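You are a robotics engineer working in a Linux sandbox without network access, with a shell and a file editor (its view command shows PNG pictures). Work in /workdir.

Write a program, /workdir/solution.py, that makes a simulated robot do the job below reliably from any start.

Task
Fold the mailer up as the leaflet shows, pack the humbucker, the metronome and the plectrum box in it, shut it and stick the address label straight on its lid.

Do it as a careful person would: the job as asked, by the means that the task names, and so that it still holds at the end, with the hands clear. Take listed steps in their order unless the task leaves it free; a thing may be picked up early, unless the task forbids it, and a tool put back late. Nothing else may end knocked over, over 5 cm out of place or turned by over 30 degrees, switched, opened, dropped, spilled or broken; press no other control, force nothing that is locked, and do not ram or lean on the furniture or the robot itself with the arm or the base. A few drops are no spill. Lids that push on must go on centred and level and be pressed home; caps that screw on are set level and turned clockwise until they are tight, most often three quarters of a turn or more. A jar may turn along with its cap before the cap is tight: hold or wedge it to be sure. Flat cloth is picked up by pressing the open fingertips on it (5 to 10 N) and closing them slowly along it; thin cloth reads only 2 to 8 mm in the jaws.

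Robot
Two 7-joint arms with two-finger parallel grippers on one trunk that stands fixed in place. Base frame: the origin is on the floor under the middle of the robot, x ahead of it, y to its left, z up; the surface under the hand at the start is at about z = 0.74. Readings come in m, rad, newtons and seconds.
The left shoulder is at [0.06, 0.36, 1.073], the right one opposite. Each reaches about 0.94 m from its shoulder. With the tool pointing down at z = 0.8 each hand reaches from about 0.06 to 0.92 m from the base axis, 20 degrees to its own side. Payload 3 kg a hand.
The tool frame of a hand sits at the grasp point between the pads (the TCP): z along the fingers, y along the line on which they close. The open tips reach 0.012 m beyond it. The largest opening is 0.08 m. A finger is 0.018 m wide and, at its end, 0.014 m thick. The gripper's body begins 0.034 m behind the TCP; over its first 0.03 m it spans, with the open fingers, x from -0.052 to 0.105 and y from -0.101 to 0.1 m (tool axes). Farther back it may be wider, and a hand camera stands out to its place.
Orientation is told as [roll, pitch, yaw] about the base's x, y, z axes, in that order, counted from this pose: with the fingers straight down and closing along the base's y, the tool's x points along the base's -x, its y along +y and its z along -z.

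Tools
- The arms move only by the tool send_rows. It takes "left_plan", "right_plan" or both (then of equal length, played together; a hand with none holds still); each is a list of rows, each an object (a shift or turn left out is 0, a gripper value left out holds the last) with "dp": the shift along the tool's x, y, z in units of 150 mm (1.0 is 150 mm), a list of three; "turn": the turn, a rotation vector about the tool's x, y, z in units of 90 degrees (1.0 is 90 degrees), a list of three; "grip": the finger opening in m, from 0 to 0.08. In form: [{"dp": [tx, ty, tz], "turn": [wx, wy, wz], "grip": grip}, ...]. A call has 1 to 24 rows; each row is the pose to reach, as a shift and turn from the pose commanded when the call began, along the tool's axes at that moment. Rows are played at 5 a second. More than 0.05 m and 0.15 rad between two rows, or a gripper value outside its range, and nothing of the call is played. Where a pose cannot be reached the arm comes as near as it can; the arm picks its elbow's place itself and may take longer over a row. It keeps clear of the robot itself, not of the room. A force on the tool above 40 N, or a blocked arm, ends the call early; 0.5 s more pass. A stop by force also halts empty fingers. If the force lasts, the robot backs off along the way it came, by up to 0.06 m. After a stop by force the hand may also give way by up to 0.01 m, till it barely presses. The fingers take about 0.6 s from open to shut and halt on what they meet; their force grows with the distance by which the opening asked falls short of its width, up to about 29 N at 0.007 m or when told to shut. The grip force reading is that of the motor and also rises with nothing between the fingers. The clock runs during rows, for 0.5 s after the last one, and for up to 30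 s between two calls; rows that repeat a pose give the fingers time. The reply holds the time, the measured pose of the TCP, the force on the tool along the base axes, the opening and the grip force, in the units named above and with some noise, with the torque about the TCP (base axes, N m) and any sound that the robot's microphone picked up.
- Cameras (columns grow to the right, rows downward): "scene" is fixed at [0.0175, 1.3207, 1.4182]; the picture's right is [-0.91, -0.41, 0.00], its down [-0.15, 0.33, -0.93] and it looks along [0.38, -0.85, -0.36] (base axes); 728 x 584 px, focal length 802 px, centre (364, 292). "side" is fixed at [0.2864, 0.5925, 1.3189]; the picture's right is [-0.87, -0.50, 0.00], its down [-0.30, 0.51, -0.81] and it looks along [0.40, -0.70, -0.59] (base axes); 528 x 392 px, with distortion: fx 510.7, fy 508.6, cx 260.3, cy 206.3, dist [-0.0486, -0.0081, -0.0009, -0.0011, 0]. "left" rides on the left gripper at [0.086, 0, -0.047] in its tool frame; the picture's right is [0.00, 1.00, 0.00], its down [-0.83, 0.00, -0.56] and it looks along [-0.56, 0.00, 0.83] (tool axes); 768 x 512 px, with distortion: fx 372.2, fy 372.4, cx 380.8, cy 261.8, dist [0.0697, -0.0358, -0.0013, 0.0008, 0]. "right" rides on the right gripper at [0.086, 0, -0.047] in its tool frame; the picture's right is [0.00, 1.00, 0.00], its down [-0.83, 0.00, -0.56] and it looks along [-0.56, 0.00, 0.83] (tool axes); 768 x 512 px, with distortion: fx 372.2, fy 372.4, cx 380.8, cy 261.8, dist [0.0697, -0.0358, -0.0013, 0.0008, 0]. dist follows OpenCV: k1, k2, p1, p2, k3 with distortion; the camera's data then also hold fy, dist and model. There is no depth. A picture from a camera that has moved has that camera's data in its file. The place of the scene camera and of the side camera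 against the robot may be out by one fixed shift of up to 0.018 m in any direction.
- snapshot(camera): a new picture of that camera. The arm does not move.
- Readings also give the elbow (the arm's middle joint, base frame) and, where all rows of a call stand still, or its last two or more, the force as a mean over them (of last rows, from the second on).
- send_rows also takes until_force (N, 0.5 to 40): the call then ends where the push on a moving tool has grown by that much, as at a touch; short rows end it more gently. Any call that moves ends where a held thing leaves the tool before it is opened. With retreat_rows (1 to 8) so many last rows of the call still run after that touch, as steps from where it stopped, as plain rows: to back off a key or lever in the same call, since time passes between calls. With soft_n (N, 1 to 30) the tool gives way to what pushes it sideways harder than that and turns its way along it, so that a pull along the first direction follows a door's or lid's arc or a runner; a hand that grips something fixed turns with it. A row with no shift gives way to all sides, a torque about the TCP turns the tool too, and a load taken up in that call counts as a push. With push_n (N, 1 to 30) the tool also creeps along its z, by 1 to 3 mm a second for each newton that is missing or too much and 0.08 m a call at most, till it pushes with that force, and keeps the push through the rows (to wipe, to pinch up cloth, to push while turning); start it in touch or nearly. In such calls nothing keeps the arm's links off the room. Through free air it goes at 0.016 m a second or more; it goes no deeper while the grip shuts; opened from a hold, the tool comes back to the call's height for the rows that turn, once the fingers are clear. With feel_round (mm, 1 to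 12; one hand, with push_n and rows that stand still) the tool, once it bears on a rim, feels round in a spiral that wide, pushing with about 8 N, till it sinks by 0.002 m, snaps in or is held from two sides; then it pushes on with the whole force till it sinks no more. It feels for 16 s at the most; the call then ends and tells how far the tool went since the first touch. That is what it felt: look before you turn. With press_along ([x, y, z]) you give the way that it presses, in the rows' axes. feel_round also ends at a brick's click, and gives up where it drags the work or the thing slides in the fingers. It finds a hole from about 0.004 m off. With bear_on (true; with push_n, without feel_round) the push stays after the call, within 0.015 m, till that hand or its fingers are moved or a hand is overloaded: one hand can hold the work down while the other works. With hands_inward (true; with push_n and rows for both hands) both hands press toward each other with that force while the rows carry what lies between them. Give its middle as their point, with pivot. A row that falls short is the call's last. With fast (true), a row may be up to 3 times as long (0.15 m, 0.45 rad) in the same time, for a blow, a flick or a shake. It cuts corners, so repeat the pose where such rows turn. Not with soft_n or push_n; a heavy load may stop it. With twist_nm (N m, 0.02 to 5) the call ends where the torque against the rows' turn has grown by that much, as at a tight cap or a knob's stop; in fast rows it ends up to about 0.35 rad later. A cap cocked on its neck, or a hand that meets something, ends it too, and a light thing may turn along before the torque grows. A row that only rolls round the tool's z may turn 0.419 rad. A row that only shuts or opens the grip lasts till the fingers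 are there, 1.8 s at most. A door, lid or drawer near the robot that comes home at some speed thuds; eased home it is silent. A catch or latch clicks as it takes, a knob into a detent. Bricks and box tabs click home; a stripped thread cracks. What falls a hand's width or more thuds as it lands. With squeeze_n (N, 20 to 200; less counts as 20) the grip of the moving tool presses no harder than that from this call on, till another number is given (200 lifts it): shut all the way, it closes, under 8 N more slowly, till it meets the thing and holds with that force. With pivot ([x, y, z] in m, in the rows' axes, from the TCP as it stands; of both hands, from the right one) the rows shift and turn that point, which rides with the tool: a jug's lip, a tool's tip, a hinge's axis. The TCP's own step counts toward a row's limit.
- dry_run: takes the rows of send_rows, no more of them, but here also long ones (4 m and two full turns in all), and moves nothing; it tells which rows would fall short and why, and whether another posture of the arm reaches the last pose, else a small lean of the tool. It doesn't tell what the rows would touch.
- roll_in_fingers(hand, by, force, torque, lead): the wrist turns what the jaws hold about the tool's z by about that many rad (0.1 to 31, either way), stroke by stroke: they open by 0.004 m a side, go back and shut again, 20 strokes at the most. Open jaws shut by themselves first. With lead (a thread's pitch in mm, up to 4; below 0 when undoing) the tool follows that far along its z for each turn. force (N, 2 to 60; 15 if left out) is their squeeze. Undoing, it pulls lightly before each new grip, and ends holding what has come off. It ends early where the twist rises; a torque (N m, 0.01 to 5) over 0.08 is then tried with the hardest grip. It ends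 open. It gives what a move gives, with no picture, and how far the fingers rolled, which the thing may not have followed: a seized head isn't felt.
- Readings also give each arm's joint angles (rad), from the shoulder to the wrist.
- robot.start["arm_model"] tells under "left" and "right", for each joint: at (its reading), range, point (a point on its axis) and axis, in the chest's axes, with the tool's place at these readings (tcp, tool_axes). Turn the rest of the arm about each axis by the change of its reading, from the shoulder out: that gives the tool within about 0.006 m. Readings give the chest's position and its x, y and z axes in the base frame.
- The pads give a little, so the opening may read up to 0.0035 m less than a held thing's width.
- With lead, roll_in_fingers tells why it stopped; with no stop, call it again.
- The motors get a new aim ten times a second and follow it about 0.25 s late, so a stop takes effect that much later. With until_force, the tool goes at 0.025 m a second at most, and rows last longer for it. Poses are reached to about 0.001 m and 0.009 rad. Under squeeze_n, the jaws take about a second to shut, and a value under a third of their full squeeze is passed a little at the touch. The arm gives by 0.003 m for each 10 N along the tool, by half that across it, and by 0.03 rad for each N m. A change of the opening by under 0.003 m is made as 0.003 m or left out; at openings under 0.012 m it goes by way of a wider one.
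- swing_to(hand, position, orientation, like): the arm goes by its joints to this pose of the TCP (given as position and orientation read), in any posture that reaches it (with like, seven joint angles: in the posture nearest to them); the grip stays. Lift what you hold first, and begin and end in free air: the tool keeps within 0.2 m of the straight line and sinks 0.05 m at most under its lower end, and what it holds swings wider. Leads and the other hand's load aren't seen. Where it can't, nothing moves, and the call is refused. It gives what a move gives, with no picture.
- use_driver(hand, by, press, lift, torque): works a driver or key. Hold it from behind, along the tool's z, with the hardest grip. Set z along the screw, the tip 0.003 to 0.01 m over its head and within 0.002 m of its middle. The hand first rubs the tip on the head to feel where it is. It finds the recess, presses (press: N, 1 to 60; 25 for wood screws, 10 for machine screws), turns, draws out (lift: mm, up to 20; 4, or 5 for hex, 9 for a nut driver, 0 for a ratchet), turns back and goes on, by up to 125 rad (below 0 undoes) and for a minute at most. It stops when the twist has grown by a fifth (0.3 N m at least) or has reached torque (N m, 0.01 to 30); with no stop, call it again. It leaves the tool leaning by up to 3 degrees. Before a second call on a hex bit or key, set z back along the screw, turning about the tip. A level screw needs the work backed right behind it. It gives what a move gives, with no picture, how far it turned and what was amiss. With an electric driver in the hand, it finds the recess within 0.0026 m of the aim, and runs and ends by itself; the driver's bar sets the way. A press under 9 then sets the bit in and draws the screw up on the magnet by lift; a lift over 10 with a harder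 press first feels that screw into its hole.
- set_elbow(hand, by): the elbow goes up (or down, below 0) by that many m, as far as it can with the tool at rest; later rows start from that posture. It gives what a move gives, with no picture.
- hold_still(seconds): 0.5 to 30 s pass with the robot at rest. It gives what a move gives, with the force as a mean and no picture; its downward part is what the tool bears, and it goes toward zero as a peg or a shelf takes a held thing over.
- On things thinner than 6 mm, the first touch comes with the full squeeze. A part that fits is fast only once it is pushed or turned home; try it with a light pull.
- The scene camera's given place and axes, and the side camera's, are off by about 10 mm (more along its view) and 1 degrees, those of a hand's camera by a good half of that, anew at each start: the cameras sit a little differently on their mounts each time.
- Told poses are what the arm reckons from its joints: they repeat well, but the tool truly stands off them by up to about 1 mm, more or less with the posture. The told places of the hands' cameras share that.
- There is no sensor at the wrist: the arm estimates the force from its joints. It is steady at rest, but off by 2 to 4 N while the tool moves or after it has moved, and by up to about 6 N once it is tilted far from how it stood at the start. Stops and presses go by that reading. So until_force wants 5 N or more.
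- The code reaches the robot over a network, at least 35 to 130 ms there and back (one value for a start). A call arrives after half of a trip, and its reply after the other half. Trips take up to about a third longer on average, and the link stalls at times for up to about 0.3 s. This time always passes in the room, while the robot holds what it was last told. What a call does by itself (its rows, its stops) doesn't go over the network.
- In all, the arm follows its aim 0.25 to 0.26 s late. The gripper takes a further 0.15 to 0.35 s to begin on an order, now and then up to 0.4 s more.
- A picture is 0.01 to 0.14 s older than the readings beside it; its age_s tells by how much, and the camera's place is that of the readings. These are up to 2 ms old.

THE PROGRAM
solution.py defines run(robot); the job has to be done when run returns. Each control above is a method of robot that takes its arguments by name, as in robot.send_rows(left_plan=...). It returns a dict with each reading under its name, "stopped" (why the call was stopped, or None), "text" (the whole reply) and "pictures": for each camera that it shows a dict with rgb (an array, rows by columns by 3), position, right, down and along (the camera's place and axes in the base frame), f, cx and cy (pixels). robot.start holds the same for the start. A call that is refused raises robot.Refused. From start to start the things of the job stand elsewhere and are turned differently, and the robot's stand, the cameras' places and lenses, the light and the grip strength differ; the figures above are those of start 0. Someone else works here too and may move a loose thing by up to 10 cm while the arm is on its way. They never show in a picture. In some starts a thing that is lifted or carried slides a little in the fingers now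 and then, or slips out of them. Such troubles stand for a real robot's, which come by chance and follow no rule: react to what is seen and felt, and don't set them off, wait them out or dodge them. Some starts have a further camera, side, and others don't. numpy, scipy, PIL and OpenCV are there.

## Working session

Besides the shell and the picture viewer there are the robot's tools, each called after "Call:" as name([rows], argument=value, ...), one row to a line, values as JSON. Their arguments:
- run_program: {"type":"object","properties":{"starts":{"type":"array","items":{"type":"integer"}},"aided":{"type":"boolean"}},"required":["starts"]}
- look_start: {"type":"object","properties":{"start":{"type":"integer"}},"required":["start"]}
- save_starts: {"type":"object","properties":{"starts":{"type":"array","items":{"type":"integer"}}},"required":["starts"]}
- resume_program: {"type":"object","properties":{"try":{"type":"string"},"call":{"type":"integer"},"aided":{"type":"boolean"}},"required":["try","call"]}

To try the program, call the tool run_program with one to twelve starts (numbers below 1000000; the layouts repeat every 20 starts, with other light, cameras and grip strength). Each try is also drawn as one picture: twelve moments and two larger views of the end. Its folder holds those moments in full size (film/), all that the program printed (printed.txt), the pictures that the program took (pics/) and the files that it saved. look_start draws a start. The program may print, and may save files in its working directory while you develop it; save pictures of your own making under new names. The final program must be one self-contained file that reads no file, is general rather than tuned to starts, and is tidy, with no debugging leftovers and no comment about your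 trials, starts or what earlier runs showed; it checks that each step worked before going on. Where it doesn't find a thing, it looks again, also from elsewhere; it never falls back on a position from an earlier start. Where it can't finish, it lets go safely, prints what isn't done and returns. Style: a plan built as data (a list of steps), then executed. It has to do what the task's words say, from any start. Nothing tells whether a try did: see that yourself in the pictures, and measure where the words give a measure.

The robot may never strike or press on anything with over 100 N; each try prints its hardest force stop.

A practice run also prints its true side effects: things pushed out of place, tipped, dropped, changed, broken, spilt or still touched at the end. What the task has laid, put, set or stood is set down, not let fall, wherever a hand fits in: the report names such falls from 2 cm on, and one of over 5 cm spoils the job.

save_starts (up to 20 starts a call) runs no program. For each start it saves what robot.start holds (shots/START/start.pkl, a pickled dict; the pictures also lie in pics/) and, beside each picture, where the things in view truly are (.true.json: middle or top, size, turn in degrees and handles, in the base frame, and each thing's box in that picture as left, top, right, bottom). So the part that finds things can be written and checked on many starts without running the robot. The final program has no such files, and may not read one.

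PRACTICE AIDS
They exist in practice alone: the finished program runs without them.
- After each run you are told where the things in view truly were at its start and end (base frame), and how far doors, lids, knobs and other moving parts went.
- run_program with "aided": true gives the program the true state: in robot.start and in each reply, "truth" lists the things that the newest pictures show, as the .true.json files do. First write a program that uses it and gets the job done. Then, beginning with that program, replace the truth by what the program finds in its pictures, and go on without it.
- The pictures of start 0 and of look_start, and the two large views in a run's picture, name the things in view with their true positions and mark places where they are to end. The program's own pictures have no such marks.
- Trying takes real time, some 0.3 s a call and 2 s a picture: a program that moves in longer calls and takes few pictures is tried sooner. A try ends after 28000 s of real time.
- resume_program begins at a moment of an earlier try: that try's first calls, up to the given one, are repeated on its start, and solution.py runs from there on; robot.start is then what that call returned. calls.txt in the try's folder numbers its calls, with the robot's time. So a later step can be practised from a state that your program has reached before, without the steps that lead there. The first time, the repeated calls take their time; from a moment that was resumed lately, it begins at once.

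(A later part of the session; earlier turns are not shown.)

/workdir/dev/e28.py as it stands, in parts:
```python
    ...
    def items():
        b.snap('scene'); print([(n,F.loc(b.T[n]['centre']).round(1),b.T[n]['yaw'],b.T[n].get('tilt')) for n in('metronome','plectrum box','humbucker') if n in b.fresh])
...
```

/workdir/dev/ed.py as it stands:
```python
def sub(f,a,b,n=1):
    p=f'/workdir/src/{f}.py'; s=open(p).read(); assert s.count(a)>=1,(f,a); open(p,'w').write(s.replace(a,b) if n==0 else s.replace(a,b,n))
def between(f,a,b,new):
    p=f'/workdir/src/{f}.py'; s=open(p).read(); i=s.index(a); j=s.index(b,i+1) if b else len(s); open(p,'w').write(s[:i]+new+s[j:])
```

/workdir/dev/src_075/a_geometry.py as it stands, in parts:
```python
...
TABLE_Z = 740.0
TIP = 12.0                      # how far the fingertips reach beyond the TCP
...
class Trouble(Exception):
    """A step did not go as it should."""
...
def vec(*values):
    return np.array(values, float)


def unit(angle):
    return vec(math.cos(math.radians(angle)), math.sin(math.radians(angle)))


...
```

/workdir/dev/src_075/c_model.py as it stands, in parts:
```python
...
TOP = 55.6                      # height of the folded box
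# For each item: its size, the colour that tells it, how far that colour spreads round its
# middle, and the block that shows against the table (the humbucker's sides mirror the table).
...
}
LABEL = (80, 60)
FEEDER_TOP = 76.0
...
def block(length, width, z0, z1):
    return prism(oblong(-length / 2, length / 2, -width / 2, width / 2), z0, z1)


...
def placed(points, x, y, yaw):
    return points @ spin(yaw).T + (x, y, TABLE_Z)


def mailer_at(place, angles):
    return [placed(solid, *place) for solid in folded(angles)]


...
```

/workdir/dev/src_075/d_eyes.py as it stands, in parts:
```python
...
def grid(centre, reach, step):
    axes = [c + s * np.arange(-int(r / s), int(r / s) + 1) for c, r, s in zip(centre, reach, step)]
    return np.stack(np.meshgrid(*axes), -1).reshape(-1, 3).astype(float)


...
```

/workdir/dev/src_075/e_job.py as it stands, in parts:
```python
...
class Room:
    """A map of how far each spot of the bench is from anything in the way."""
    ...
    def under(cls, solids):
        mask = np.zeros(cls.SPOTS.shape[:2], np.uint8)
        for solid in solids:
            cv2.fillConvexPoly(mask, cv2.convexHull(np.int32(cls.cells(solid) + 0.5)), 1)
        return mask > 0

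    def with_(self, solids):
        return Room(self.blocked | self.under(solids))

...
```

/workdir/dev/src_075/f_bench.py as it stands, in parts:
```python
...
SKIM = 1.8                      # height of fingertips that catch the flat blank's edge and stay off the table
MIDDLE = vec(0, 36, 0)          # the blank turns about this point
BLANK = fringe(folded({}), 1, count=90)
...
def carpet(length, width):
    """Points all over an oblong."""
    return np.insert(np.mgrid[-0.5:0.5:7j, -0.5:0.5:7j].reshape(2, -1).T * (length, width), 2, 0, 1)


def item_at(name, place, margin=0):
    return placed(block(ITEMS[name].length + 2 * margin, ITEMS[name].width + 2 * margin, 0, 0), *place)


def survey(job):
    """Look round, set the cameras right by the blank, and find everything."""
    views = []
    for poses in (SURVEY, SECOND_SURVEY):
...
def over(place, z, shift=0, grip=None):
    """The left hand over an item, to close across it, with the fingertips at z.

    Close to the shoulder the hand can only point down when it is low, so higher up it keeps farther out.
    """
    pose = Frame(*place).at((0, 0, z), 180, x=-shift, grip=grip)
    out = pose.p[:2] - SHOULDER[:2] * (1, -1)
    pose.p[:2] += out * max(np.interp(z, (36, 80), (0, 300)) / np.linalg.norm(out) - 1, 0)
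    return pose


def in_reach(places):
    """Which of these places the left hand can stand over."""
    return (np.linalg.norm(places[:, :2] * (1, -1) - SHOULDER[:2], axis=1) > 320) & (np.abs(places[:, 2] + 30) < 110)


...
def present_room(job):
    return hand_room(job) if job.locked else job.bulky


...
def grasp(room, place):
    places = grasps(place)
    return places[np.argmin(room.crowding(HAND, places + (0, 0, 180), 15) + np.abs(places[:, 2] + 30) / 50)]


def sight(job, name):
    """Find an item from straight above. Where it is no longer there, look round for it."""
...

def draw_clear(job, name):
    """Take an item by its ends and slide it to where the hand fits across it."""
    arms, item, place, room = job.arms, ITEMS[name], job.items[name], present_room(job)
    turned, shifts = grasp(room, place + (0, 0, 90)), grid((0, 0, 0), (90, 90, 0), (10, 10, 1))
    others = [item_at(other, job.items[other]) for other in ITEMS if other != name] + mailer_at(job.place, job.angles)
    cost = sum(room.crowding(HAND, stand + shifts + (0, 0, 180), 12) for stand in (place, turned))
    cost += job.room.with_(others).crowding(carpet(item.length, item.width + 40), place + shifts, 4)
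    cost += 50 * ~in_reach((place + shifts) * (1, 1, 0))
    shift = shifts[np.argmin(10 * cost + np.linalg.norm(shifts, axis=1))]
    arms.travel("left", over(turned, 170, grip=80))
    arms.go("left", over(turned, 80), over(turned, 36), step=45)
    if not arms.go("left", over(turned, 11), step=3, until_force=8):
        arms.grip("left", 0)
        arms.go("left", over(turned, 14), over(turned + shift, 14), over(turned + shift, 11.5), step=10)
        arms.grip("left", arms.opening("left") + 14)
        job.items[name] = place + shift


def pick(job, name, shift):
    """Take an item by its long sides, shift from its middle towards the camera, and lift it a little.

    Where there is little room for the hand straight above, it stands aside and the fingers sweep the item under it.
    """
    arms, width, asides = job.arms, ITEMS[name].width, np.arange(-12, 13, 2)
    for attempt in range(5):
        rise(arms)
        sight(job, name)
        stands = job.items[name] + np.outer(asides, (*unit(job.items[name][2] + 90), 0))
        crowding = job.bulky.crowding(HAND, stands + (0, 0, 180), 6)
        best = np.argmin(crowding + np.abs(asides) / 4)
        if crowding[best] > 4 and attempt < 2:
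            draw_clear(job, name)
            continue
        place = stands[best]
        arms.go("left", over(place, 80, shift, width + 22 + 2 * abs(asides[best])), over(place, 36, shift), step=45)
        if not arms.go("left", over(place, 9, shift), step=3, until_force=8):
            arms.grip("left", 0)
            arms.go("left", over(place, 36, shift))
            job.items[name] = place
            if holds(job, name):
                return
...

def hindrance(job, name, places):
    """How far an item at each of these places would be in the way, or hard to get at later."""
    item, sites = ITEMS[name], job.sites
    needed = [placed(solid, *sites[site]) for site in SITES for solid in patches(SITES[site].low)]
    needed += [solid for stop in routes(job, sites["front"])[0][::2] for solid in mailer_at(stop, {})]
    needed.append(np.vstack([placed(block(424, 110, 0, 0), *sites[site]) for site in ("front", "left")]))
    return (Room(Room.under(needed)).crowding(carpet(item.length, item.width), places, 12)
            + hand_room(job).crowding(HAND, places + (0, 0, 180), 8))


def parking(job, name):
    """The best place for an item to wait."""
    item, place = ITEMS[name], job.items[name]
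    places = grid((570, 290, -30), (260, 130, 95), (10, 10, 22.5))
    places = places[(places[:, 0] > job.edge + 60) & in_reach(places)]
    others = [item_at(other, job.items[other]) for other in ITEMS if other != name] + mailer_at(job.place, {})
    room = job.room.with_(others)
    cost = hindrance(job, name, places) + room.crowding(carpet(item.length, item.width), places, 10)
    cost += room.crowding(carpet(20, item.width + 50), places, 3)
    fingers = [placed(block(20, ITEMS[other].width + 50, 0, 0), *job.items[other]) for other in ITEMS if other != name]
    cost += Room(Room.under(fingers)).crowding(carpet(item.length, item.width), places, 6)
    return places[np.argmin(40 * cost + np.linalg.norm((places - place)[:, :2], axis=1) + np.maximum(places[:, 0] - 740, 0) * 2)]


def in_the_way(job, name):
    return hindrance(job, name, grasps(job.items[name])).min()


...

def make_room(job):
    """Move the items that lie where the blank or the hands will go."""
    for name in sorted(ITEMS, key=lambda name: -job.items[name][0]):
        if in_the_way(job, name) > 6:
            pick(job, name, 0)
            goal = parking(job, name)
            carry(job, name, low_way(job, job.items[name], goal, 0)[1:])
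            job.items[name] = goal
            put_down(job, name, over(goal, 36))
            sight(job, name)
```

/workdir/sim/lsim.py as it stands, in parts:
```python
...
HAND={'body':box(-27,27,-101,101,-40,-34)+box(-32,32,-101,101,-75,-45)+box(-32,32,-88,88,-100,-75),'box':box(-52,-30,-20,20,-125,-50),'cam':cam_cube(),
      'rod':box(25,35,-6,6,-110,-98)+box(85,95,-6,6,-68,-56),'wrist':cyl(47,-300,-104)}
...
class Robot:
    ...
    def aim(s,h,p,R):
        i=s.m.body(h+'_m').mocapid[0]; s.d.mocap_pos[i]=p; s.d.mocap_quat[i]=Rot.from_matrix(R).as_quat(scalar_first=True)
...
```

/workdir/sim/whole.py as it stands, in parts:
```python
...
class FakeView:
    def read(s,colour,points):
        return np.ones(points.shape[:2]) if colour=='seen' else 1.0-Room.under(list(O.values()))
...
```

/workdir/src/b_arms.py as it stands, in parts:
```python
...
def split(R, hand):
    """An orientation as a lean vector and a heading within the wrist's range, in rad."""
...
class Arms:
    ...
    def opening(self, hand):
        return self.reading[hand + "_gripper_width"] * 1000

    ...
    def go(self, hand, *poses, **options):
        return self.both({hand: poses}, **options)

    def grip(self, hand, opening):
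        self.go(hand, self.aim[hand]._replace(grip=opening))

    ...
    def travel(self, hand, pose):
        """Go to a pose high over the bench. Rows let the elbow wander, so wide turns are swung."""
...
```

```bash
cd /workdir && cat src/g_fold.py src/i_label.py
```

```text
# ---------------------------------------------------------------- front and back walls
# Card springs back to about 0.6 of its fold, so each crease is folded well past square and held there.

def bear(arms, hand, above, force, height, drag=(0, 0, 0)):
    """Keep pressing the mailer down; above gives the hand's pose at a height over its touch."""
    low = above(-5)._replace(p=above(-5).p + drag)
    arms.go(hand, above(height), above(4))
    arms.go(hand, above(0), low, step=3)
    arms.go(hand, low, low, low, push_n=force, bear_on=True, press_along=(-low.R[2]).tolist())


def unbear(arms, hand, above, height):
    arms.go(hand, above(20))
    arms.wait(0.5)
    arms.sync(hand)
    arms.go(hand, above(height))


def in_box(box, u, v, z, grip=None):
    return box.at((u, v, z), -90, grip=grip)


def on_floor(box):
    return lambda z: box.at((-52, -4, CARD + z), -90, 22, 90, x=-9, grip=78)


def beside_lid(box, point):
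    return box.at(point, -80, 55, 10, y=-40, grip=80)


def under_lid(box, angle, u=64):
    """One finger under the lid while lid and back wall stand at that angle."""
    return beside_lid(box, (u, *((51.5, HINGE) + 170 * unit(angle) + 13 * unit(angle - 90))))


def keep_at_edge(job):
    """Lay the blank out anew if it has strayed."""
    x, y, yaw = job.place - job.sites["front"]
    if abs(x) > 14 or abs(y) > 40 or abs(wrap(yaw)) > 8:
        lay_out_blank(job)


def raise_back_wall(job):
    """Tip the blank over the table's edge, get a finger under the lid, and lift it."""
    keep_at_edge(job)
    arms, box = job.arms, job.box()
    arm_length = 96 - (box.point(-50, 0, 0)[0] - job.edge)

    def lever(z):
        return box.at((-50, -96, CARD + z), -90, x=-9, grip=30)

    arms.both({"left": [lever(60), lever(4)], "right": [beside_lid(box, (140, 140, 170)), beside_lid(box, (108, 218, 130))]})
    arms.go("left", lever(-arm_length * math.tan(math.radians(15)) - 1.5), step=2)
    arms.go("right", beside_lid(box, (108, 218, 34)), beside_lid(box, (62, 218, 34)), under_lid(box, 17))
    arms.go("left", lever(0), lever(3), lever(50))
    bear(arms, "left", on_floor(box), 28, 55, (-2, 0, 0))
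    arms.go("right", *[under_lid(box, a) for a in (28, 37, 46, 54, 63, 72, 50, 35, 22)],
            under_lid(box, 22, 104), beside_lid(box, (150, 180, 170)))
    unbear(arms, "left", on_floor(box), 120)
    job.angles["back wall"] = 25


def behind_front_wall(box, angle, gap=0):
    """The fingertip that pushes the front wall to that angle: first under its edge, then on its face."""
    along_wall, normal = unit(angle), unit(angle - 90)
    out, z = HINGE * normal + (53 * along_wall + 14 * unit(242) if angle < 62 else 39 * along_wall)
    return at_front(box, (30, -51.5 - out - gap, HINGE + z))


def at_front(box, point):
    return box.at(point, 90, 28, -90, x=9, y=-47, grip=80)


def fold_front_wall(job):
    keep_at_edge(job)
    arms, box = job.arms, job.box()
    way_in = [at_front(box, point) for point in ((160, -90, 130), (105, -84, 66), (35, -118, 25))]
    way_in[0].p[0] = max(way_in[0].p[0], 380)
    bear(arms, "left", on_floor(box), 28, 120)
    arms.swing("right", way_in[0], "lean back")
    arms.go("right", *way_in[1:], behind_front_wall(box, -4, 14),
            *[behind_front_wall(box, a) for a in np.linspace(-4, 143, 16)])
    arms.wait(10)
    arms.go("right", *[behind_front_wall(box, a) for a in (124, 105, 87, 68)], behind_front_wall(box, 68, 25), *way_in[::-1])
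    arms.swing("right", station(box))
    unbear(arms, "left", on_floor(box), 120)
    job.angles.update({"front wall": 80, "floor": job.angles["back wall"]})     # the lid's weight rocks it back


def fold_back_wall(job):
    arms, box = job.arms, job.box()
    start = np.clip(job.angles["back wall"] - 14, 17, 76)

    def on_side_wall(z):
        return box.at((-201, 0, CARD + z), 180, 10, 180, x=9, grip=68)

    arms.swing("left", on_side_wall(130), "lean out")
    bear(arms, "left", on_side_wall, 30, 70)
    arms.go("right", beside_lid(box, (130, 180, 170)), under_lid(box, start, 104),
            *[under_lid(box, a) for a in np.linspace(start, 152, 16)])
    arms.wait(25)
    arms.go("right", *[under_lid(box, a) for a in np.linspace(143, 78, 8)], under_lid(box, 78, 104),
            beside_lid(box, (170, 130, 220)))
    unbear(arms, "left", on_side_wall, 140)
    job.angles.update({"back wall": 82, "lid": 9})
    job.angles.pop("floor", 0)


def within_reach(job):
    return job.place[0] > 345


def push_away(job):
    """Push the mailer by its front wall, if it is too near the trunk for a hand to pinch that wall."""
    if not within_reach(job):
        here, there = (Frame(x, job.place[1], -90) for x in (job.place[0], 400))
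        job.arms.travel("left", in_box(here, 0, -90, 190, 80))
        job.arms.go("left", in_box(here, 0, -90, 20))
        job.arms.go("left", in_box(there, 0, -68, 20), step=12)
        job.arms.go("left", in_box(there, 0, -90, 20), in_box(there, 0, -90, 190))
        job.place = vec(there.x, there.y, there.yaw)
        job.look()


# ---------------------------------------------------------------- ears and side walls

def on_front_wall(end, wall=90, grip=None, back=0, down=0, ahead=0):
    """The other hand pinching the front wall, which stands at that angle."""
    pose = end.at((-63, -51.5 - ahead, 32.4 - down), 180, 22, 180, grip=grip, back=back)
    return swivel(pose, end.point(0, -51.5, HINGE), end.axes[:, 0], 90 - wall)


def above_front_wall(end, grip):
    """The way down to the front wall, in front of the lid's reach."""
    way = [on_front_wall(end, 90, grip, back, ahead=ahead) for back, ahead in ((90, 32), (38, 10), (12, 8))]
    return [raised(way[0], 60), *way]


def take_front_wall(arms, end):
    """Pinch the front wall, which stands it upright."""
    way = above_front_wall(end, 46)
    arms.swing(end.other, way[0], "lean out")
    arms.go(end.other, *way[1:], on_front_wall(end, 90, 34, 1, ahead=3), on_front_wall(end, 90, 20))
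    arms.pinch(end.other, "the front wall")


def leave_front_wall(arms, end):
    arms.go(end.other, on_front_wall(end))
    arms.grip(end.other, 32)
    arms.go(end.other, *above_front_wall(end, 32)[::-1])
    arms.swing(end.other, station(end.seen_from(-end.side)))


def slide(job, side, site):
    """Slide the pinched mailer to a site; the free hand goes along above it."""
    start, job.place = job.box(side), job.sites[site]
    end = job.box(side)
    job.arms.both({end.other: [on_front_wall(start, down=-1), on_front_wall(end, down=-1), on_front_wall(end)],
                   end.hand: [job.arms.aim[end.hand], station(end)]}, step=15)
    return end


def fold_front_ear(arms, end):
    def behind(angle, gap=0, z=27):
        normal = unit(angle - 90)
        point = (95, -51.5) + 31 * unit(angle) + normal * (HINGE + gap + np.abs(normal) @ (7, 9))
        return end.at((*point, z), -90, y=47, grip=80)

    arms.go(end.hand, behind(0, 8, 90), behind(0, 8), *map(behind, np.linspace(0, 148, 10)))
    arms.wait(3)
    arms.go(end.hand, behind(124), behind(99), behind(75), behind(75, 6, 90))


# By the ear's angle: the camera's bearing, the lean along u and against v, the opening, and the
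# fingertip's place along the ear, up the wall and off the ear.
BACK_EAR = [(0, 0, 36, 0, 80, 40, 26, 14), (30, -15, 38, 14, 80, 38, 26, 12), (55, -50, 34, 27, 60, 37, 28, 10),
            (75, -78, 26, 29, 20, 36, 29, 8), (100, -90, 21, 28, 10, 36, 29, 8), (150, -90, 19, 29, 10, 36, 29, 10)]


def fold_back_ear(arms, end, wall):
    up, inward, outward = vec(0, *unit(wall)), vec(0, *unit(wall + 90)), vec(1, 0, 0)

    def behind(angle, shift=(0, 0, 0), back=0):
        camera, lean_u, lean_v, grip, out, height, off = blend(BACK_EAR, angle)
        c, s = unit(angle)
        point = (95, 51.5, HINGE) + (outward * c + inward * s) * out + up * height + (outward * s - inward * c) * off
        return end.at(point + shift, camera, math.hypot(lean_u, lean_v), bearing((lean_u, -lean_v)),
                      y=grip / 2 + 7, grip=grip, back=back)

    arms.swing(end.hand, behind(0, (35, 0, 90)))
    arms.go(end.hand, behind(0, (35, 10, 0)), behind(0, (0, 10, 0)),
            *map(behind, (15, 30, 45, 63, 82, 100, 115, 130, 145)))
    arms.wait(6)
    arms.go(end.hand, behind(100), behind(85), behind(85, (15, 0, 0)), behind(85, (15, 0, 0), 70))
    arms.swing(end.hand, beside_end(end))


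def beside_end(end):
    return end.at((200, -20, 130), -90, 10, grip=0)


def draw_back_wall(arms, end):
    """Folding the ear pushes the back wall out: draw it in again by dragging the ear's top edge."""
    def on_ear(wall, radius):
        return end.at((97, *((51.5, HINGE) + radius * unit(wall + 38))), -90, 15, -90, x=-9, grip=0)

    arms.go(end.hand, on_ear(74, 100), on_ear(74, 60))
    arms.go(end.hand, on_ear(74, 54), *[on_ear(wall, 53.5) for wall in (76, 80, 84, 88, 90)], step=3)
    arms.go(end.hand, on_ear(90, 62), on_ear(88, 100), beside_end(end))


# The way of the fingertip that rolls a side wall over: u, z, the hand's lean and its opening.
ROLL = [(209, 16, 26, 0), (198, 27, 32, 0), (182, 41, 39, 0), (165, 56, 45, 0), (147, 69, 48, 10),
        (130, 77, 50, 45), (116, 76, 50, 60), (100, 74, 50, 55), (84, 74, 47, 48), (71, 74, 45, 42),
        (62, 60, 25, 42), (63, 45, 10, 38), (70, 30, 0, 30), (80, 22, 0, 20)]
TUCK_IN = [(72, 22), (68, 15), (76, 16), (80, 18), (84, 20), (88, 22), (91, 23)]
# Presses of the palm on the double wall: the palm's height, the opening and the lean.
PRESSES = [(51, 12), (49, 12), (47, 12), (56, 12), (56, 0), (53, 0, 3), (52, 12), (48, 12), (46, 12), (44, 12)]


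def rolling(end, u, z, lean, grip):
    return end.at((u, np.interp(lean, (5, 25), (-20, -28)), z), -90, lean, y=grip / 2, grip=grip)


def astride(end, palm, grip, lean=0, out=0):
    """A finger on each side of the double wall, with the palm at that height."""
    pose = end.at((99.7 - max(grip, 9.7) / 2 + out, -20, palm - 46), -90, grip=grip)
    return swivel(pose, end.point(95, 0, 35), end.axes[:, 1], -end.side * lean)


def roll_side_wall(arms, end, first):
    """Tip the mailer to get a finger under the side wall, and roll that up, over and down."""
    heel, angle = (212, 6) if first else (100, 9)
    tipped = swivel(on_front_wall(end, 85), end.point(-heel, 0, 0), end.axes[:, 1], -end.side * angle)
    path = [rolling(end, *row) for row in ROLL]
    outside = rolling(end, ROLL[0][0] + 25, *ROLL[0][1:])
    arms.both({end.other: [tipped], end.hand: [raised(outside, 80)]})
    arms.go(end.hand, outside)
    arms.both({end.other: [tipped, on_front_wall(end), on_front_wall(end, down=5)], end.hand: path[:2]}, step=8)
    for pose in path[2:]:
        arms.go(end.hand, pose, step=12)


def square_up(arms, end):
    """Stand the back wall upright, keep it so by clamping its ear, and stand the front wall upright."""
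    far = end.seen_from(-end.side)
    arms.go(end.hand, astride(end, 63, 16), astride(end, 56, 16), step=3)
    leave_front_wall(arms, end)
    arms.go(end.other, beside_lid(far, (150, 150, 190)), under_lid(far, 62, 110), under_lid(far, 62, 40), under_lid(far, 76, 40))
    arms.go(end.other, under_lid(far, 100, 40), step=10)
    arms.go(end.hand, *[astride(end, 56, 12.5)] * 3, step=3)
    arms.go(end.hand, *[astride(end, 56, 0)] * 2, step=3)
    arms.go(end.hand, *[astride(end, 52, 0, 2)] * 2, step=3)
    arms.go(end.other, under_lid(far, 76, 40), under_lid(far, 76, 110), station(far))
    take_front_wall(arms, end)
    arms.go(end.other, on_front_wall(end, 92), on_front_wall(end, 92, down=2))


def is_locked(job, hand):
    """A click tells that the tab of the end in hand has taken."""
    if job.arms.clicked:
        job.arms.clicked = False
        job.locked.update(side_wall(hand))
        job.angles.update(dict.fromkeys(["front wall", "back wall", *ears(hand), *job.locked], 90))
    return job.locked.issuperset(side_wall(hand))


def lock_end(job, end):
    """Roll the side wall over the ears and press it down until its tab clicks."""
    arms, first = job.arms, not job.locked
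    arms.clicked = False
    try:
        roll_side_wall(arms, end, first)
        if first and not arms.clicked:
            square_up(arms, end)
        elif not arms.clicked:
            arms.go(end.hand, *[rolling(end, u, z, 0, 105 - u) for u, z in TUCK_IN], step=3)
            arms.go(end.hand, astride(end, 69, 11), astride(end, 55, 11), step=3)
        for press in PRESSES:
            if not arms.clicked:
                arms.go(end.hand, *[astride(end, *press)] * 3, step=3)
    finally:
        job.angles.update(zip(side_wall(end.hand), (52, 38, 70)))
        is_locked(job, end.hand)
    arms.go(end.hand, astride(end, 60, 12), astride(end, 60, 30, out=8), astride(end, 115, 30, out=8),
            astride(end, 160, 30, out=60))
    arms.swing(end.hand, station(end))


def fold_end(job, side):
    """Fold in both ears of one end and lock its side wall over them."""
    arms = job.arms
    take_front_wall(arms, job.box(side))
    end = slide(job, side, job.box(side).hand)
    arms.go(end.other, on_front_wall(end, down=5))
    if end.hand + " back ear" not in job.angles:
        fold_front_ear(arms, end)
        fold_back_ear(arms, end, min(job.angles["back wall"], 87))
        job.angles.update(dict.fromkeys(ears(end.hand), 84))
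        if not job.locked:
            draw_back_wall(arms, end)
    lock_end(job, end)
    if all(hand + " inner wall" in job.locked for hand in HANDS):
        end = slide(job, side, "packing")
    leave_front_wall(arms, end)


def keep_in_place(job):
    """Slide the open box back to where it is packed, if it has strayed."""
    x, y, yaw = job.place - job.sites["packing"]
    if math.hypot(x, y) > 30 or abs(wrap(yaw)) > 8:
        take_front_wall(job.arms, job.box())
        leave_front_wall(job.arms, slide(job, 1, "packing"))
        job.look()


def ears(hand):
    return [f"{hand} {part} ear" for part in ("front", "back")]


def side_wall(hand):
    return [f"{hand} {part}" for part in ("outer wall", "wall top", "inner wall")]


# ---------------------------------------------------------------- the label

GRIPPED = -31                   # where along the label's free edge the fingers take it
STICK_AT = (17, -4)             # where the label is laid on the lid; let go, it springs a little towards the hinge


def on_label(label, bend, angle, grip=0, gap=0, back=0, pitch=None):
    """The lower pad under the label's free part, which rises at that angle from its bend (v, z).

    The hand also leans in sideways, which keeps the wrist away from the shoulder.
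    """
    edge = (GRIPPED, *(bend + 20 * unit(180 - angle) - (gap, 0)))
    pose = label.at(edge, 0, 90 - (pitch or angle), -90, y=grip / 2, back=back - 12, grip=grip)
    return swivel(pose, label.point(*edge), pose.R[:, 1], 30)


def beside_feeder(feeder, height, grip):
    pose = on_label(feeder, (0, height), 90, grip)
    return pose._replace(p=vec(max(pose.p[0], 500), pose.p[1] + 60, pose.p[2]))


def sight_label(job):
    job.arms.swing("right", beside_feeder(Frame(*job.label), 170, 80), "lean in")
    for height, reach in ((170, 130), (270, 200)):
        job.arms.go("right", beside_feeder(Frame(*job.label), height, 80))
        job.arms.wait(0.5)
        place = find_feeder([job.view("right")], job.label, (reach, reach, 45))
        if place is not None:
            job.label = place
            return Frame(*place)
    raise Trouble("the label is not in sight")


def peel_label(job):
    """Bend the label's free part up with one pad, pinch it, and roll the label off the feeder."""
    arms, feeder = job.arms, sight_label(job)

    def bent(angle, grip=80, gap=0, back=0):    # any steeper than 72, and the open upper finger would meet the feeder
        return on_label(feeder, (-10, FEEDER_TOP - 0.5), angle, grip, gap, back, max(angle, 72))

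    arms.go("right", beside_feeder(feeder, 130, 80), bent(-20, 80, 5, 35), bent(-20, 80, 5))
    arms.go("right", *map(bent, np.linspace(0, 72, 10)), step=4)
    arms.go("right", *[bent(np.interp(grip, (0, 50), (90, 72)), grip) for grip in (*range(75, 10, -5), 0, 0, 0, 0)])
    rolled = [swivel(bent(90, 0), feeder.point(-13, 0, FEEDER_TOP), feeder.axes[:, 1], angle) for angle in range(2, 22, 2)]
    arms.go("right", *rolled, raised(rolled[-1], 8), step=2.5)
    arms.go("right", on_label(feeder, (15, FEEDER_TOP + 50), 90), step=5)
    arms.go("right", beside_feeder(feeder, 170, 0))


def label_in_hand(job, spot):
    """Where the label lies that the right hand holds with its far part flat on the lid."""
    job.arms.wait(0.5)
    solid = prism(oblong(-40, 40, -10, 30), TOP, TOP + 0.5)
    place, share = fit([job.view("right")], lambda place: [placed(solid, *place)], (spot.x, spot.y, spot.yaw),
                       (10, 10, 15), "white", "not white", (45, 24, 12, 6, 4))
    if share < 0.3:
        raise Trouble("the label is not in the fingers")
    return place


def lay_label(job):
    """Lay the label's far part flat on the lid, press it on with the upper finger, and draw the lower one away."""
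    arms, box = job.arms, job.box()
    target = spot = Frame(*box.point(*STICK_AT, 0)[:2], box.yaw)

    def laying(slope, pitch, grip=0):
        return on_label(spot, (30, TOP + 1) + 40 * unit(180 - slope), pitch, grip)

    arms.travel("left", job.box(-1).at((380, 0, 280), 0, grip=80))
    arms.go("right", raised(laying(45, 90), 90))
    for last in (False, False, True):
        way = [raised(laying(45, 45), 25), *[laying(slope, 90 - slope) for slope in range(45, -1, -5)]]
        arms.go("right", *way, step=6)
        x, y, yaw = label_in_hand(job, spot) - (spot.x, spot.y, spot.yaw)
        spot_wanted = Frame(*(target.origin - spin(-yaw) @ (x, y, 0))[:2], target.yaw - yaw)
        if last or abs(spot_wanted.yaw - spot.yaw) < 2.5 and np.linalg.norm(spot_wanted.origin - spot.origin) < 6:
            break
        arms.go("right", *way[::-1], step=6)
        spot = spot_wanted
    arms.go("right", *[laying(0, 90, grip) for grip in (4, 8, 12, 16, 20, 20)])
    arms.go("right", *[laying(0, pitch, 20) for pitch in (92, 94, 96, 98, 100, 102, 104, 106, 106, 106)])
    pressed = arms.aim["right"]
    arms.go("right", *[Pose(pressed.p + pressed.R[:, 1] * (grip - 20) / 2, pressed.R, grip) for grip in range(24, 60, 4)])
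    arms.go("right", raised(arms.aim["right"], 20), step=4)
    arms.go("right", raised(arms.aim["right"], 110))


def find_label_on_lid(job):
    views = job.views_from({"right": in_box(job.box(), 17, 20, 210, 80)})
    return find_label(views, job.place, (60, 30, 45), TOP)


def press_label(job):
    """Dab the whole label down with the shut fingertips, and see that it lies straight."""
    arms, place = job.arms, find_label_on_lid(job)
    if place is None:
        raise Trouble("the label is not on the lid")
    label = Frame(*place)
    arms.go("right", in_box(label, 0, 20, TOP + 60, 0))
    for v in (20, 0, -20):
        for u in (0, -26, 26):
            arms.go("right", in_box(label, u, v, TOP + 12), in_box(label, u, v, TOP + 2))
            arms.go("right", in_box(label, u, v, TOP - 5), step=2, until_force=9)
            arms.go("right", in_box(label, u, v, TOP + 12))
    place = find_label_on_lid(job)
    job.labelled = place is not None and abs(wrap(place[2] - job.place[2], 180)) < 5
    arms.go("right", station(job.box()))


def stick_label(job):
    peel_label(job)
    lay_label(job)
```

```bash
cd /workdir && cat pq.sh tr.sh build.sh dev/ed.py dev/picat.py dev/mont.py; cat sim/t18.py sim/plan20.py; ls runs | tail -30
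```

```text
#!/bin/bash
# compact print of a run's folders
for d in runs/$1*; do echo "--- $d"; grep -v '^ *$' $d/printed.txt | grep -v '^   share' | sed -E 's/; the commanded pose is now the measured one//; s/\(the readings are from after the stop\)//; s/the force on the tool passed its limit at //; s/ (lfe|lbe|rfe|rbe|low|lwt|liw|row|rwt|riw)90\/(8[5-9]|9[0-5])//g' | cut -c1-${2:-170}; done
#!/bin/bash
# tr.sh run from to [q]: trace lines
sed -n "$2,$3p" runs/$1/trace.txt | grep -v 'snapshot' | sed 's/  */ /g; s/\[ /[/g; s/send_rows //; s/ (the readings.*//; s/stopped in/STOP/' | if [ -z "$4" ]; then sed 's/ q\[[^]]*\]//g'; else cat; fi | cut -c1-260
#!/bin/bash
# build.sh [dev files...] : concatenates the sources (and dev files) into solution.py
cd /workdir; cat src/[a-j]_*.py "$@" > solution.py; python3 -c "import ast;ast.parse(open('solution.py').read())"
def sub(f,a,b,n=1):
    p=f'/workdir/src/{f}.py'; s=open(p).read(); assert s.count(a)>=1,(f,a); open(p,'w').write(s.replace(a,b) if n==0 else s.replace(a,b,n))
def between(f,a,b,new):
    p=f'/workdir/src/{f}.py'; s=open(p).read(); i=s.index(a); j=s.index(b,i+1) if b else len(s); open(p,'w').write(s[:i]+new+s[j:])
"""picat.py run hand-or-* 'who substring' : lists the pictures taken by calls whose trace line holds the substring"""
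import sys,glob,re
def pics(run,who=''):
    snaps=[l for l in open(f'/workdir/runs/{run}/trace.txt') if ' snapshot ' in l]
    files=sorted((f for f in glob.glob(f'/workdir/runs/{run}/pics/*.png') if not f.split('/')[-1].startswith('000')),key=lambda p:int(p.split('/')[-1].split('_')[0]))
    assert len(files)==len(snaps),(len(files),len(snaps))
    return [(int(l.split()[0]),f) for l,f in zip(snaps,files) if who in l]
if __name__=='__main__': print(*pics(*sys.argv[1:]),sep='\n')
import cv2,numpy as np,sys,glob
# usage: mont.py out cols scale files...
out,cols,sc=sys.argv[1],int(sys.argv[2]),float(sys.argv[3])
ims=[]
for f in sys.argv[4:]:
    im=cv2.imread(f)
    if f.endswith('_right.png') or f.endswith('_left.png'): im=im[::-1,::-1].copy()
    im=cv2.resize(im,None,fx=sc,fy=sc,interpolation=cv2.INTER_AREA if sc<1 else cv2.INTER_CUBIC)
    cv2.putText(im,f.split('/')[-1][:-4],(4,16),0,0.5,(0,255,255),1)
    ims.append(im)
H=max(i.shape[0] for i in ims);W=max(i.shape[1] for i in ims)
rows=-(-len(ims)//cols)
M=np.zeros((rows*H,cols*W,3),np.uint8)
for k,i in enumerate(ims): M[k//cols*H:k//cols*H+i.shape[0],k%cols*W:k%cols*W+i.shape[1]]=i
cv2.imwrite(out,M)
"""packing onward in the replica from a folded empty box"""
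import sys; exec(open('/workdir/sim/whole.py').read().split("if __name__")[0])
n=int(sys.argv[1]); X=max(510,EDGE[n]+70); LAY[n]=dict(LAY[n],mailer=(X,60,-90),**{k:(X-60+dx,340,yaw) for k,dx,yaw in zip(ITEMS,(0,100,190),(60,20,-30))})
R=lsim.Robot; rest={k:90 for k in PANELS}; rest.update({'lid':6,'tuck flap':0,'left lid wing':0,'right lid wing':0,'floor':0})
class Closed(R):
    def __init__(s,*a,**k): R.__init__(s,*a,rest=rest,**k)
lsim.Robot=Closed; world(n); lsim.Robot=R
job=Job(r); survey(job); job.sites['packing']=vec(X,60,-90); job.angles={k:v for k,v in rest.items() if v}; job.locked=set(side_wall('left')+side_wall('right'))
for side in(-1,1): job.arms.swing(job.box(side).hand,station(job.box(side)))
for i in range(9,int(sys.argv[2])+1):
    play(job,i,i); B=Frame(*true('mailer')); print('     in box',*[np.r_[B.local(np.r_[true(k)[:2],0])[:2],wrap(true(k)[2]-B.yaw-90,180)] for k in ITEMS])
"""planning only, for all layouts"""
exec(open('/workdir/sim/whole.py').read().split("if __name__")[0])
ims=[]
for n in (map(int,sys.argv[1:]) if sys.argv[1:] else range(20)):
    t0=time.time(); L=LAY[n]; O=obstacles(n); job=Job.__new__(Job); job.place=vec(*L['mailer']); job.items={k:vec(*L[k]) for k in ITEMS}; job.label=vec(*L['address label']); job.edge=EDGE[n]; job.sites={}; job.locked=set()
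    map_bench(job,[FakeView()]); im=np.full(job.room.blocked.shape+(3,),255,np.uint8); im[job.room.blocked]=(160,160,160); im[job.bulky.blocked]=(90,90,90); im[Room.SPOTS[...,0]<job.edge]=(235,215,215)
    im=cv2.resize(im,None,fx=2,fy=2,interpolation=0)
    def draw(s,c): cv2.polylines(im,[cv2.convexHull(np.int32(Room.cells(s)*2+1))],True,c,1)
    for s in SITES:
        for p in patches(SITES[s].low): draw(placed(p,*job.sites[s]),(200,230,200))
    way=routes(job,job.sites['front'])[0]
    for p in way[::6]: cv2.polylines(im,[np.int32(Room.cells(placed(BLANK,*p))*2+1)],True,(170,220,255),1)
    cv2.polylines(im,[np.int32(Room.cells(placed(BLANK,*job.place))*2+1)],True,(0,110,200),1)
    msg=''; moved=[]
    for name in sorted(ITEMS,key=lambda k:-job.items[k][0]):
        draw(item_at(name,job.items[name]),(200,0,200)); g=grasp(job.bulky,job.items[name]); c=job.bulky.crowding(HAND,[g+(0,0,180)],0)[0]
        if c>0: msg+=f' pick {name[:3]} {c:.0f}'
        if in_the_way(job,name)>6:
            moved.append(name); job.items[name]=parking(job,name); cv2.fillConvexPoly(im,cv2.convexHull(np.int32(Room.cells(item_at(name,job.items[name]))*2+1)),(0,0,220)); msg+=f' {name[:3]}>{in_the_way(job,name):.0f}'
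    job.locked={1}; keep=job.place; job.place=job.sites['packing']; job.angles={**{k:90 for k in PANELS},'floor':0,'lid':7,'tuck flap':0,'left lid wing':0,'right lid wing':0}
    for name in ITEMS:
        g=grasp(hand_room(job),job.items[name]); W=low_way(job,g,vec(*Frame(*job.sites['packing']).point(-240,-21.5,0)[:2],0),8.5)
        P=np.vstack([np.linspace(a,b,10) for a,b in zip(*(lambda q:(q,q[1:]))([vec(*w.p[:2],math.degrees(split(w.R,'left')[3])) for w in W]))])
        c=job.bulky.crowding(carpet(30,100),P,0).max(); c2=Room(Room.under([placed(patches([(-135,135,40,60)])[0],*job.sites['packing'])])).crowding(HAND,P+(0,0,180),0).max()
        if c>0 or c2>0: msg+=f' CARRY {name[:3]} {c:.0f} {c2:.0f} {g} {P[[0,10,19]].round().tolist()}'
        if name in moved:
            c=job.room.crowding(carpet(20,ITEMS[name].width+44),[g],0)[0]
            if c>0: msg+=f' FINGERS {name[:3]} {c:.0f}'
    job.place=keep
    c0=job.room.crowding(BLANK,[job.place],0)[0]; c1=job.room.crowding(BLANK,way,0).max(); legs=0
    for legs in range(1,8):
        corner,headings,way=next_leg(job,job.sites['front'])
        if len(way)<2: legs=-legs; break
        job.place=way[-1]; pass
        if blank_is_laid_out(job): break
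    print(n,' '.join(f'{k[0]}{v[0]:.0f},{v[1]:.0f}({job.bulky.crowding(fringe(patches(SITES[k].high),1,count=140),[v],0)[0]:.0f})' for k,v in job.sites.items()),f'| route {c0:.0f} {c1:.0f} legs {legs} |',msg,f'{time.time()-t0:.0f}s')
    im=im[40:410,60:640][::-1,::-1].copy(); cv2.putText(im,str(n),(5,25),0,.9,(0,0,255),2); ims.append(cv2.resize(im,None,fx=.66,fy=.66,interpolation=cv2.INTER_AREA))
ims+=[ims[0]*0]*(-len(ims)%4); cv2.imwrite('/workdir/v/a.png',np.vstack([np.hstack(ims[i:i+4]) for i in range(0,len(ims),4)]))
068_start29
069_start29
070_start29
071_start29
072_start29
073_start29
074_start21
074_start27
074_start29
074_start36
074_start38
074_start43
074_start50
074_start71
075_start100
075_start104
075_start106
075_start107
075_start108
075_start112
075_start115
075_start118
076_start101
076_start102
076_start109
076_start113
076_start114
076_start117
076_start119
076_start138
```

```bash
cd /workdir && cp -r src dev/src_076 && cat > /tmp/e1.py <<'EOF'
exec(open('/workdir/dev/ed.py').read())
between('c_model','# For each item: its size','LABEL = (80',
'''# For each item: its size (the fingers close across its width), the colour that tells it, how far that colour
# spreads round its middle, and the block that shows against the table (the humbucker's sides mirror the table).
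Item = namedtuple("Item", "length width colour mark shown")
ITEMS = {
    "humbucker": Item(84, 38, "silver", (36, 8), (68.5, 37, 17, 18)),
    "metronome": Item(40, 64, "green", (8, 8), (39, 62.5, 0, 16)),
    "plectrum box": Item(38, 50, "red", (30, 42), (38, 50, 0, 17)),
}
''')
sub('f_bench','''def item_at(name, place, margin=0):
    return placed(block(ITEMS[name].length + 2 * margin, ITEMS[name].width + 2 * margin, 0, 0), *place)
''','''def item_at(name, place, margin=0):
    return placed(block(ITEMS[name].length + 2 * margin, ITEMS[name].width + 2 * margin, 0, 0), *place)


def neighbours(job, name):
    return [item_at(other, place) for other, place in job.items.items() if other != name]
''')
sub('f_bench','''MIDDLE = vec(0, 36, 0) ''','''GRIP_Z, CARRY_Z = 5, 36         # height of the fingertips as they take an item, and as they carry it
MIDDLE = vec(0, 36, 0) ''')
between('f_bench','def draw_clear(job','def hindrance(','''def draw_clear(job, name):
    """Take an item the other way round and slide it to where the hand fits across it."""
    arms, item, place, room = job.arms, ITEMS[name], job.items[name], present_room(job)
    turned, shifts = grasp(room, place + (0, 0, 90)), grid((0, 0, 0), (90, 90, 0), (10, 10, 1))
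    others = job.room.with_(neighbours(job, name) + mailer_at(job.place, job.angles))
    cost = sum(room.crowding(HAND, stand + shifts + (0, 0, 180), 12) for stand in (place, turned))
    cost += others.crowding(carpet(item.length, item.width + 50), place + shifts, 4)
    cost += 50 * ~in_reach((place + shifts) * (1, 1, 0))
    shift = shifts[np.argmin(10 * cost + np.linalg.norm(shifts, axis=1))]
    arms.travel("left", over(turned, 170, grip=item.length + 20))
    arms.go("left", over(turned, 80), over(turned, CARRY_Z), step=45)
    if not arms.go("left", over(turned, 11), step=3, until_force=8):
        arms.grip("left", 0)
        arms.go("left", over(turned, 14), over(turned + shift, 14), over(turned + shift, 11.5), step=10)
        arms.grip("left", arms.opening("left") + 14)
        job.items[name] = place + shift


def pick(job, name, shift):
    """Close the fingers on an item, shift from its middle towards the camera.

    Where there is little room for the hand straight above, it stands aside and the fingers sweep the item under it.
    """
    arms, width = job.arms, ITEMS[name].width
    asides = np.linspace(-1, 1, 13) * min(12, (72 - width) / 2)
    for attempt in range(5):
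        rise(arms)
        sight(job, name)
        stands = job.items[name] + np.outer(asides, (*unit(job.items[name][2] + 90), 0))
        crowding = present_room(job).crowding(HAND, stands + (0, 0, 180), 6)
        crowding += Room(Room.under(neighbours(job, name))).crowding(carpet(18, width + 50), stands, 4)
        best = np.argmin(crowding + np.abs(asides) / 4)
        if crowding[best] > 4 and attempt < 2:
            draw_clear(job, name)
            continue
        place = stands[best]
        arms.go("left", over(place, 80, shift, width + 18 + 2 * abs(asides[best])), over(place, CARRY_Z, shift), step=45)
        if not arms.go("left", over(place, GRIP_Z, shift), step=3, until_force=8):
            arms.grip("left", 0)
            if holds(job, name):
                job.items[name] = place
                return
            arms.grip("left", max(arms.opening("left"), width) + 14)
    raise Trouble(f"the {name} could not be picked up")


def holds(job, name):
    return abs(job.arms.opening("left") - ITEMS[name].width + 1) < 5


def hand_place(arms):
    pose = arms.aim["left"]
    return vec(*pose.p[:2], math.degrees(split(pose.R, "left")[3]))


def rise(arms):
    """Take the left hand up from the items."""
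    z = arms.aim["left"].p[2] - TIP - TABLE_Z
    if z < 160:
        arms.go("left", *[over(hand_place(arms), height) for height in (CARRY_Z, 80, 170) if height > z], step=45)


def low_way(job, name, goal):
    """The item's way to the goal, by the spot that keeps it and the hand clearest."""
    start = job.items[name]
    lid = Room(Room.under([solid for solid in mailer_at(job.place, job.angles) if solid[:, 2].max() > TABLE_Z + 70]))
    others = Room(Room.under(neighbours(job, name)))

    def cost(via):
        places = np.vstack([np.linspace(start, via, 10), np.linspace(via, goal, 10)]) + (0, 0, 180)
        length = np.linalg.norm(np.diff(places, axis=0), axis=1).sum()
        return length + np.sum(job.bulky.crowding(HAND, places, 10) / 2 + lid.crowding(HAND, places, 18) ** 2
                               + job.bulky.crowding(carpet(70, 90), places, 15) ** 2
                               + others.crowding(carpet(ITEMS[name].length, ITEMS[name].width), places, 10)
                               + np.maximum(job.edge + 40 - places[:, 0], 0))

    vias = grid((start + goal) / 2, (100, 100, 75), (20, 20, 25))
    return [start, min([(start + goal) / 2, *vias[in_reach(vias)]], key=cost), goal]


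def carry(job, name, shift, goal):
    """Pick an item up and carry it low to the goal. Tells whether it is still in the fingers."""
    pick(job, name, shift)
    for place in low_way(job, name, goal):
        job.arms.go("left", over(place, CARRY_Z, shift))
        if not holds(job, name):
            job.items[name] = (job.items[name] + place) / 2
            return False
        job.items[name] = place
    return True


def put_down(job, name):
    """Lower what the left hand still holds onto the table, and let go."""
    arms = job.arms
    if arms.opening("left") > 10:
        arms.go("left", over(hand_place(arms), GRIP_Z - 0.5), step=3, until_force=8)
    arms.grip("left", max(arms.opening("left"), ITEMS[name].width) + 14)
    rise(arms)


''')
sub('f_bench','''    others = [item_at(other, job.items[other]) for other in ITEMS if other != name] + mailer_at(job.place, {})
    room = job.room.with_(others)
''','''    room = job.room.with_(neighbours(job, name) + mailer_at(job.place, {}))
''')
sub('f_bench','''    cost += room.crowding(carpet(20, item.width + 50), places, 3)
    fingers = [placed(block(20, ITEMS[other].width + 50, 0, 0)''','''    cost += room.crowding(carpet(20, item.width + 50), places, 5)
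    fingers = [placed(block(20, ITEMS[other].width + 50, 0, 0)''')
between('f_bench','def make_room(job):',None,'''def make_room(job):
    """Move the items that lie where the blank or the hands will go."""
    for name in sorted(ITEMS, key=lambda name: -job.items[name][0]):
        for _ in range(6):
            if in_the_way(job, name) <= 6:
                break
            arrived = carry(job, name, 0, parking(job, name))
            put_down(job, name)
            sight(job, name)
            if arrived:
                break


''')
sub('f_bench','np.interp(z, (36, 80), (0, 300))','np.interp(z, (CARRY_Z, 80), (0, 300))')
EOF
python3 /tmp/e1.py && grep -n "\.height" src/*.py sim/*.py | head; grep -n "ITEMS" sim/whole.py sim/lsim.py | head -20; sed -n 1,60p sim/whole.py
```

```text
sim/whole.py:31:    r=lsim.Robot(m('mailer'),EDGE[n]/1000,{k:m(k) for k in ITEMS},m('feeder'),watch=watch); return r
sim/whole.py:53:    a=true_angles(); return f"t={r.d.time:.0f} {true('mailer')} "+' '.join(f"{''.join(w[0] for w in k.split())}{v:.0f}" for k,v in a.items() if v>3)+' | '+' '.join(str(true(k)) for k in ITEMS)
sim/lsim.py:33:ITEMS={'humbucker':((84,38,21),.15),'metronome':((64,40,18),.04),'plectrum box':((50,38,18),.02)}
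sim/lsim.py:61:        sz,m=ITEMS[n]; A.append(mesh(n,box(-sz[0]/2,sz[0]/2,-sz[1]/2,sz[1]/2,-sz[2]/2,sz[2]/2)))
sim/lsim.py:120:        for n in ITEMS:
sim/lsim.py:237:                col=np.array((220,90,60) if n.startswith('left:') else(60,60,220) if ':' in n else(80,160,80) if n in ITEMS else(90,200,230) if 'ear' in n or 'wing' in n else(110,160,205))
"""whole job in the local replica with fake vision: whole.py layout [first step] [last step]"""
import sys,time,pickle,glob; sys.path.insert(0,'/workdir/sim'); import lsim,kin,mujoco
exec(''.join(open(f).read() for f in sorted(glob.glob('/workdir/src/[a-j]_*.py'))))
np.set_printoptions(precision=1,suppress=True,linewidth=200)
LAY=pickle.load(open('/workdir/sim/layouts.pkl','rb'))
EDGE=[450,450,350,300,400,250,350,300,400,350,350,250,350,350,450,250,300,450,250,250]
WALL=[.535,.525,.62,.545,.58,.64,.555,.585,.585,.52,.54,.545,.58,.54,.53,.535,.585,.595,.515,.555]
LEAF=[(910,150,910,-250),(870,150,850,-250),(850,100,830,-280),(740,240,720,-190),(870,110,870,-310),(710,120,730,-310),(810,270,750,-150),(690,160,730,-260),(870,120,790,-290),(820,130,800,-290),(820,110,820,-300),(710,60,700,-330),(780,160,760,-260),(800,180,800,-230),(850,280,950,-130),(720,120,640,-310),(750,160,780,-270),(850,50,940,-350),(720,260,720,-150),(680,270,700,-150)]
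LEAD={2:345,5:345,16:345,4:400,7:400,8:400,11:400,12:350}
def obstacles(n):
    e=EDGE[n]; x0,y0,x1,y1=LEAF[n]; yaw=bearing((x1-x0,y1-y0)); ly=LEAD.get(n,450)
    O={'leaflet':placed(np.array([(u,v,z) for u in(-210,210) for v,z in((0,0),(193,0),(96,265))],float),(x0+x1)/2,(y0+y1)/2,yaw),
       'leads':prism(oblong(e+40,e+260,ly,ly+12),740,752),'pedboard':prism(oblong(e+320,e+500,ly-15,ly+250),740,750),'pedals':prism(oblong(e+340,e+480,ly+5,ly+250),740,802),'wall':prism(oblong(0,1100,-WALL[n]*1000-50,-WALL[n]*1000),740,1600)}
    return O
import traceback
ODD={}
def watch(odd,arm):
    who=[f.name for f in traceback.extract_stack() if f.filename=='<string>' and f.name not in('both','go','call','grip','wait','carry_out','views_from')]; who=who[-1] if who[-1:]!=['swing'] and who else '/'.join(who[-2:])
    for k,v in odd.items(): k=who+' '+'+'.join(k); ODD[k]=max(ODD.get(k,0),float(v))
    for k,v in arm.items():
        if k!='apart' or v<.185: ODD[who+' '+k]=min(ODD.get(who+' '+k,9),v)
def world(n):
    global r,L,N,O
    N=n; L=LAY[n]; O=obstacles(n); lsim.EXTRA=''; A=''
    m=lambda k:(L[k][0]/1000,L[k][1]/1000,L[k][2])
    build0=getattr(lsim,'build0',lsim.build); lsim.build0=build0
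    def build(*a):
        x=build0(*a)
        return x.replace('</asset>',''.join(lsim.mesh(k,v) for k,v in O.items())+'</asset>').replace('</worldbody>',''.join(f'<geom name="{k}" type="mesh" mesh="{k}"/>' for k in O)+'</worldbody>')
    lsim.build=build
    r=lsim.Robot(m('mailer'),EDGE[n]/1000,{k:m(k) for k in ITEMS},m('feeder'),watch=watch); return r
rng=np.random.default_rng(0)
def true(name):
    t=next(t for t in r.truth() if t['name']==name); return vec(t['centre'][0]*1000,t['centre'][1]*1000,t['yaw'])
def true_angles(): return {t['name'][7:]:t['now'] for t in r.truth() if 'now' in t}
class FakeView:
    def read(s,colour,points):
        return np.ones(points.shape[:2]) if colour=='seen' else 1.0-Room.under(list(O.values()))
def fake_view(job,hand): job.cameras[hand]=None; return FakeView()
Job.view=fake_view
noise=lambda s:rng.normal(0,1,3)*(s,s,s/3)
find_mailer=lambda *a:true('mailer')
calibrate=lambda *a:(true('mailer')+noise(.6),.9)
fit_mailer=lambda v,p,angles,c:(true('mailer')+noise(.6),{k:true_angles().get(k,0) for k in angles},.9)
def find_item(v,name,centre,reach):
    p=true(name)+noise(1); return p if (np.abs(p[:2]-centre)<=vec(*reach)+8).all() else None
lies_at=lambda *a:True
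find_feeder=lambda *a:vec(*L['address label'])
find_label=lambda v,centre,*a:vec(*centre)
label_in_hand=lambda job,spot:vec(spot.x,spot.y,spot.yaw)
find_edge=lambda v:EDGE[N]
def state():
    a=true_angles(); return f"t={r.d.time:.0f} {true('mailer')} "+' '.join(f"{''.join(w[0] for w in k.split())}{v:.0f}" for k,v in a.items() if v>3)+' | '+' '.join(str(true(k)) for k in ITEMS)
SWEPT={}; NOW=[None]
def record():
    glide=lsim.Robot.glide
    def g(s,*a,**k):
        out=glide(s,*a,**k); p=true('mailer'); F=Frame(*p[:2],-90)
        for i,n in enumerate(s.gn):
            if ':' in n:
```

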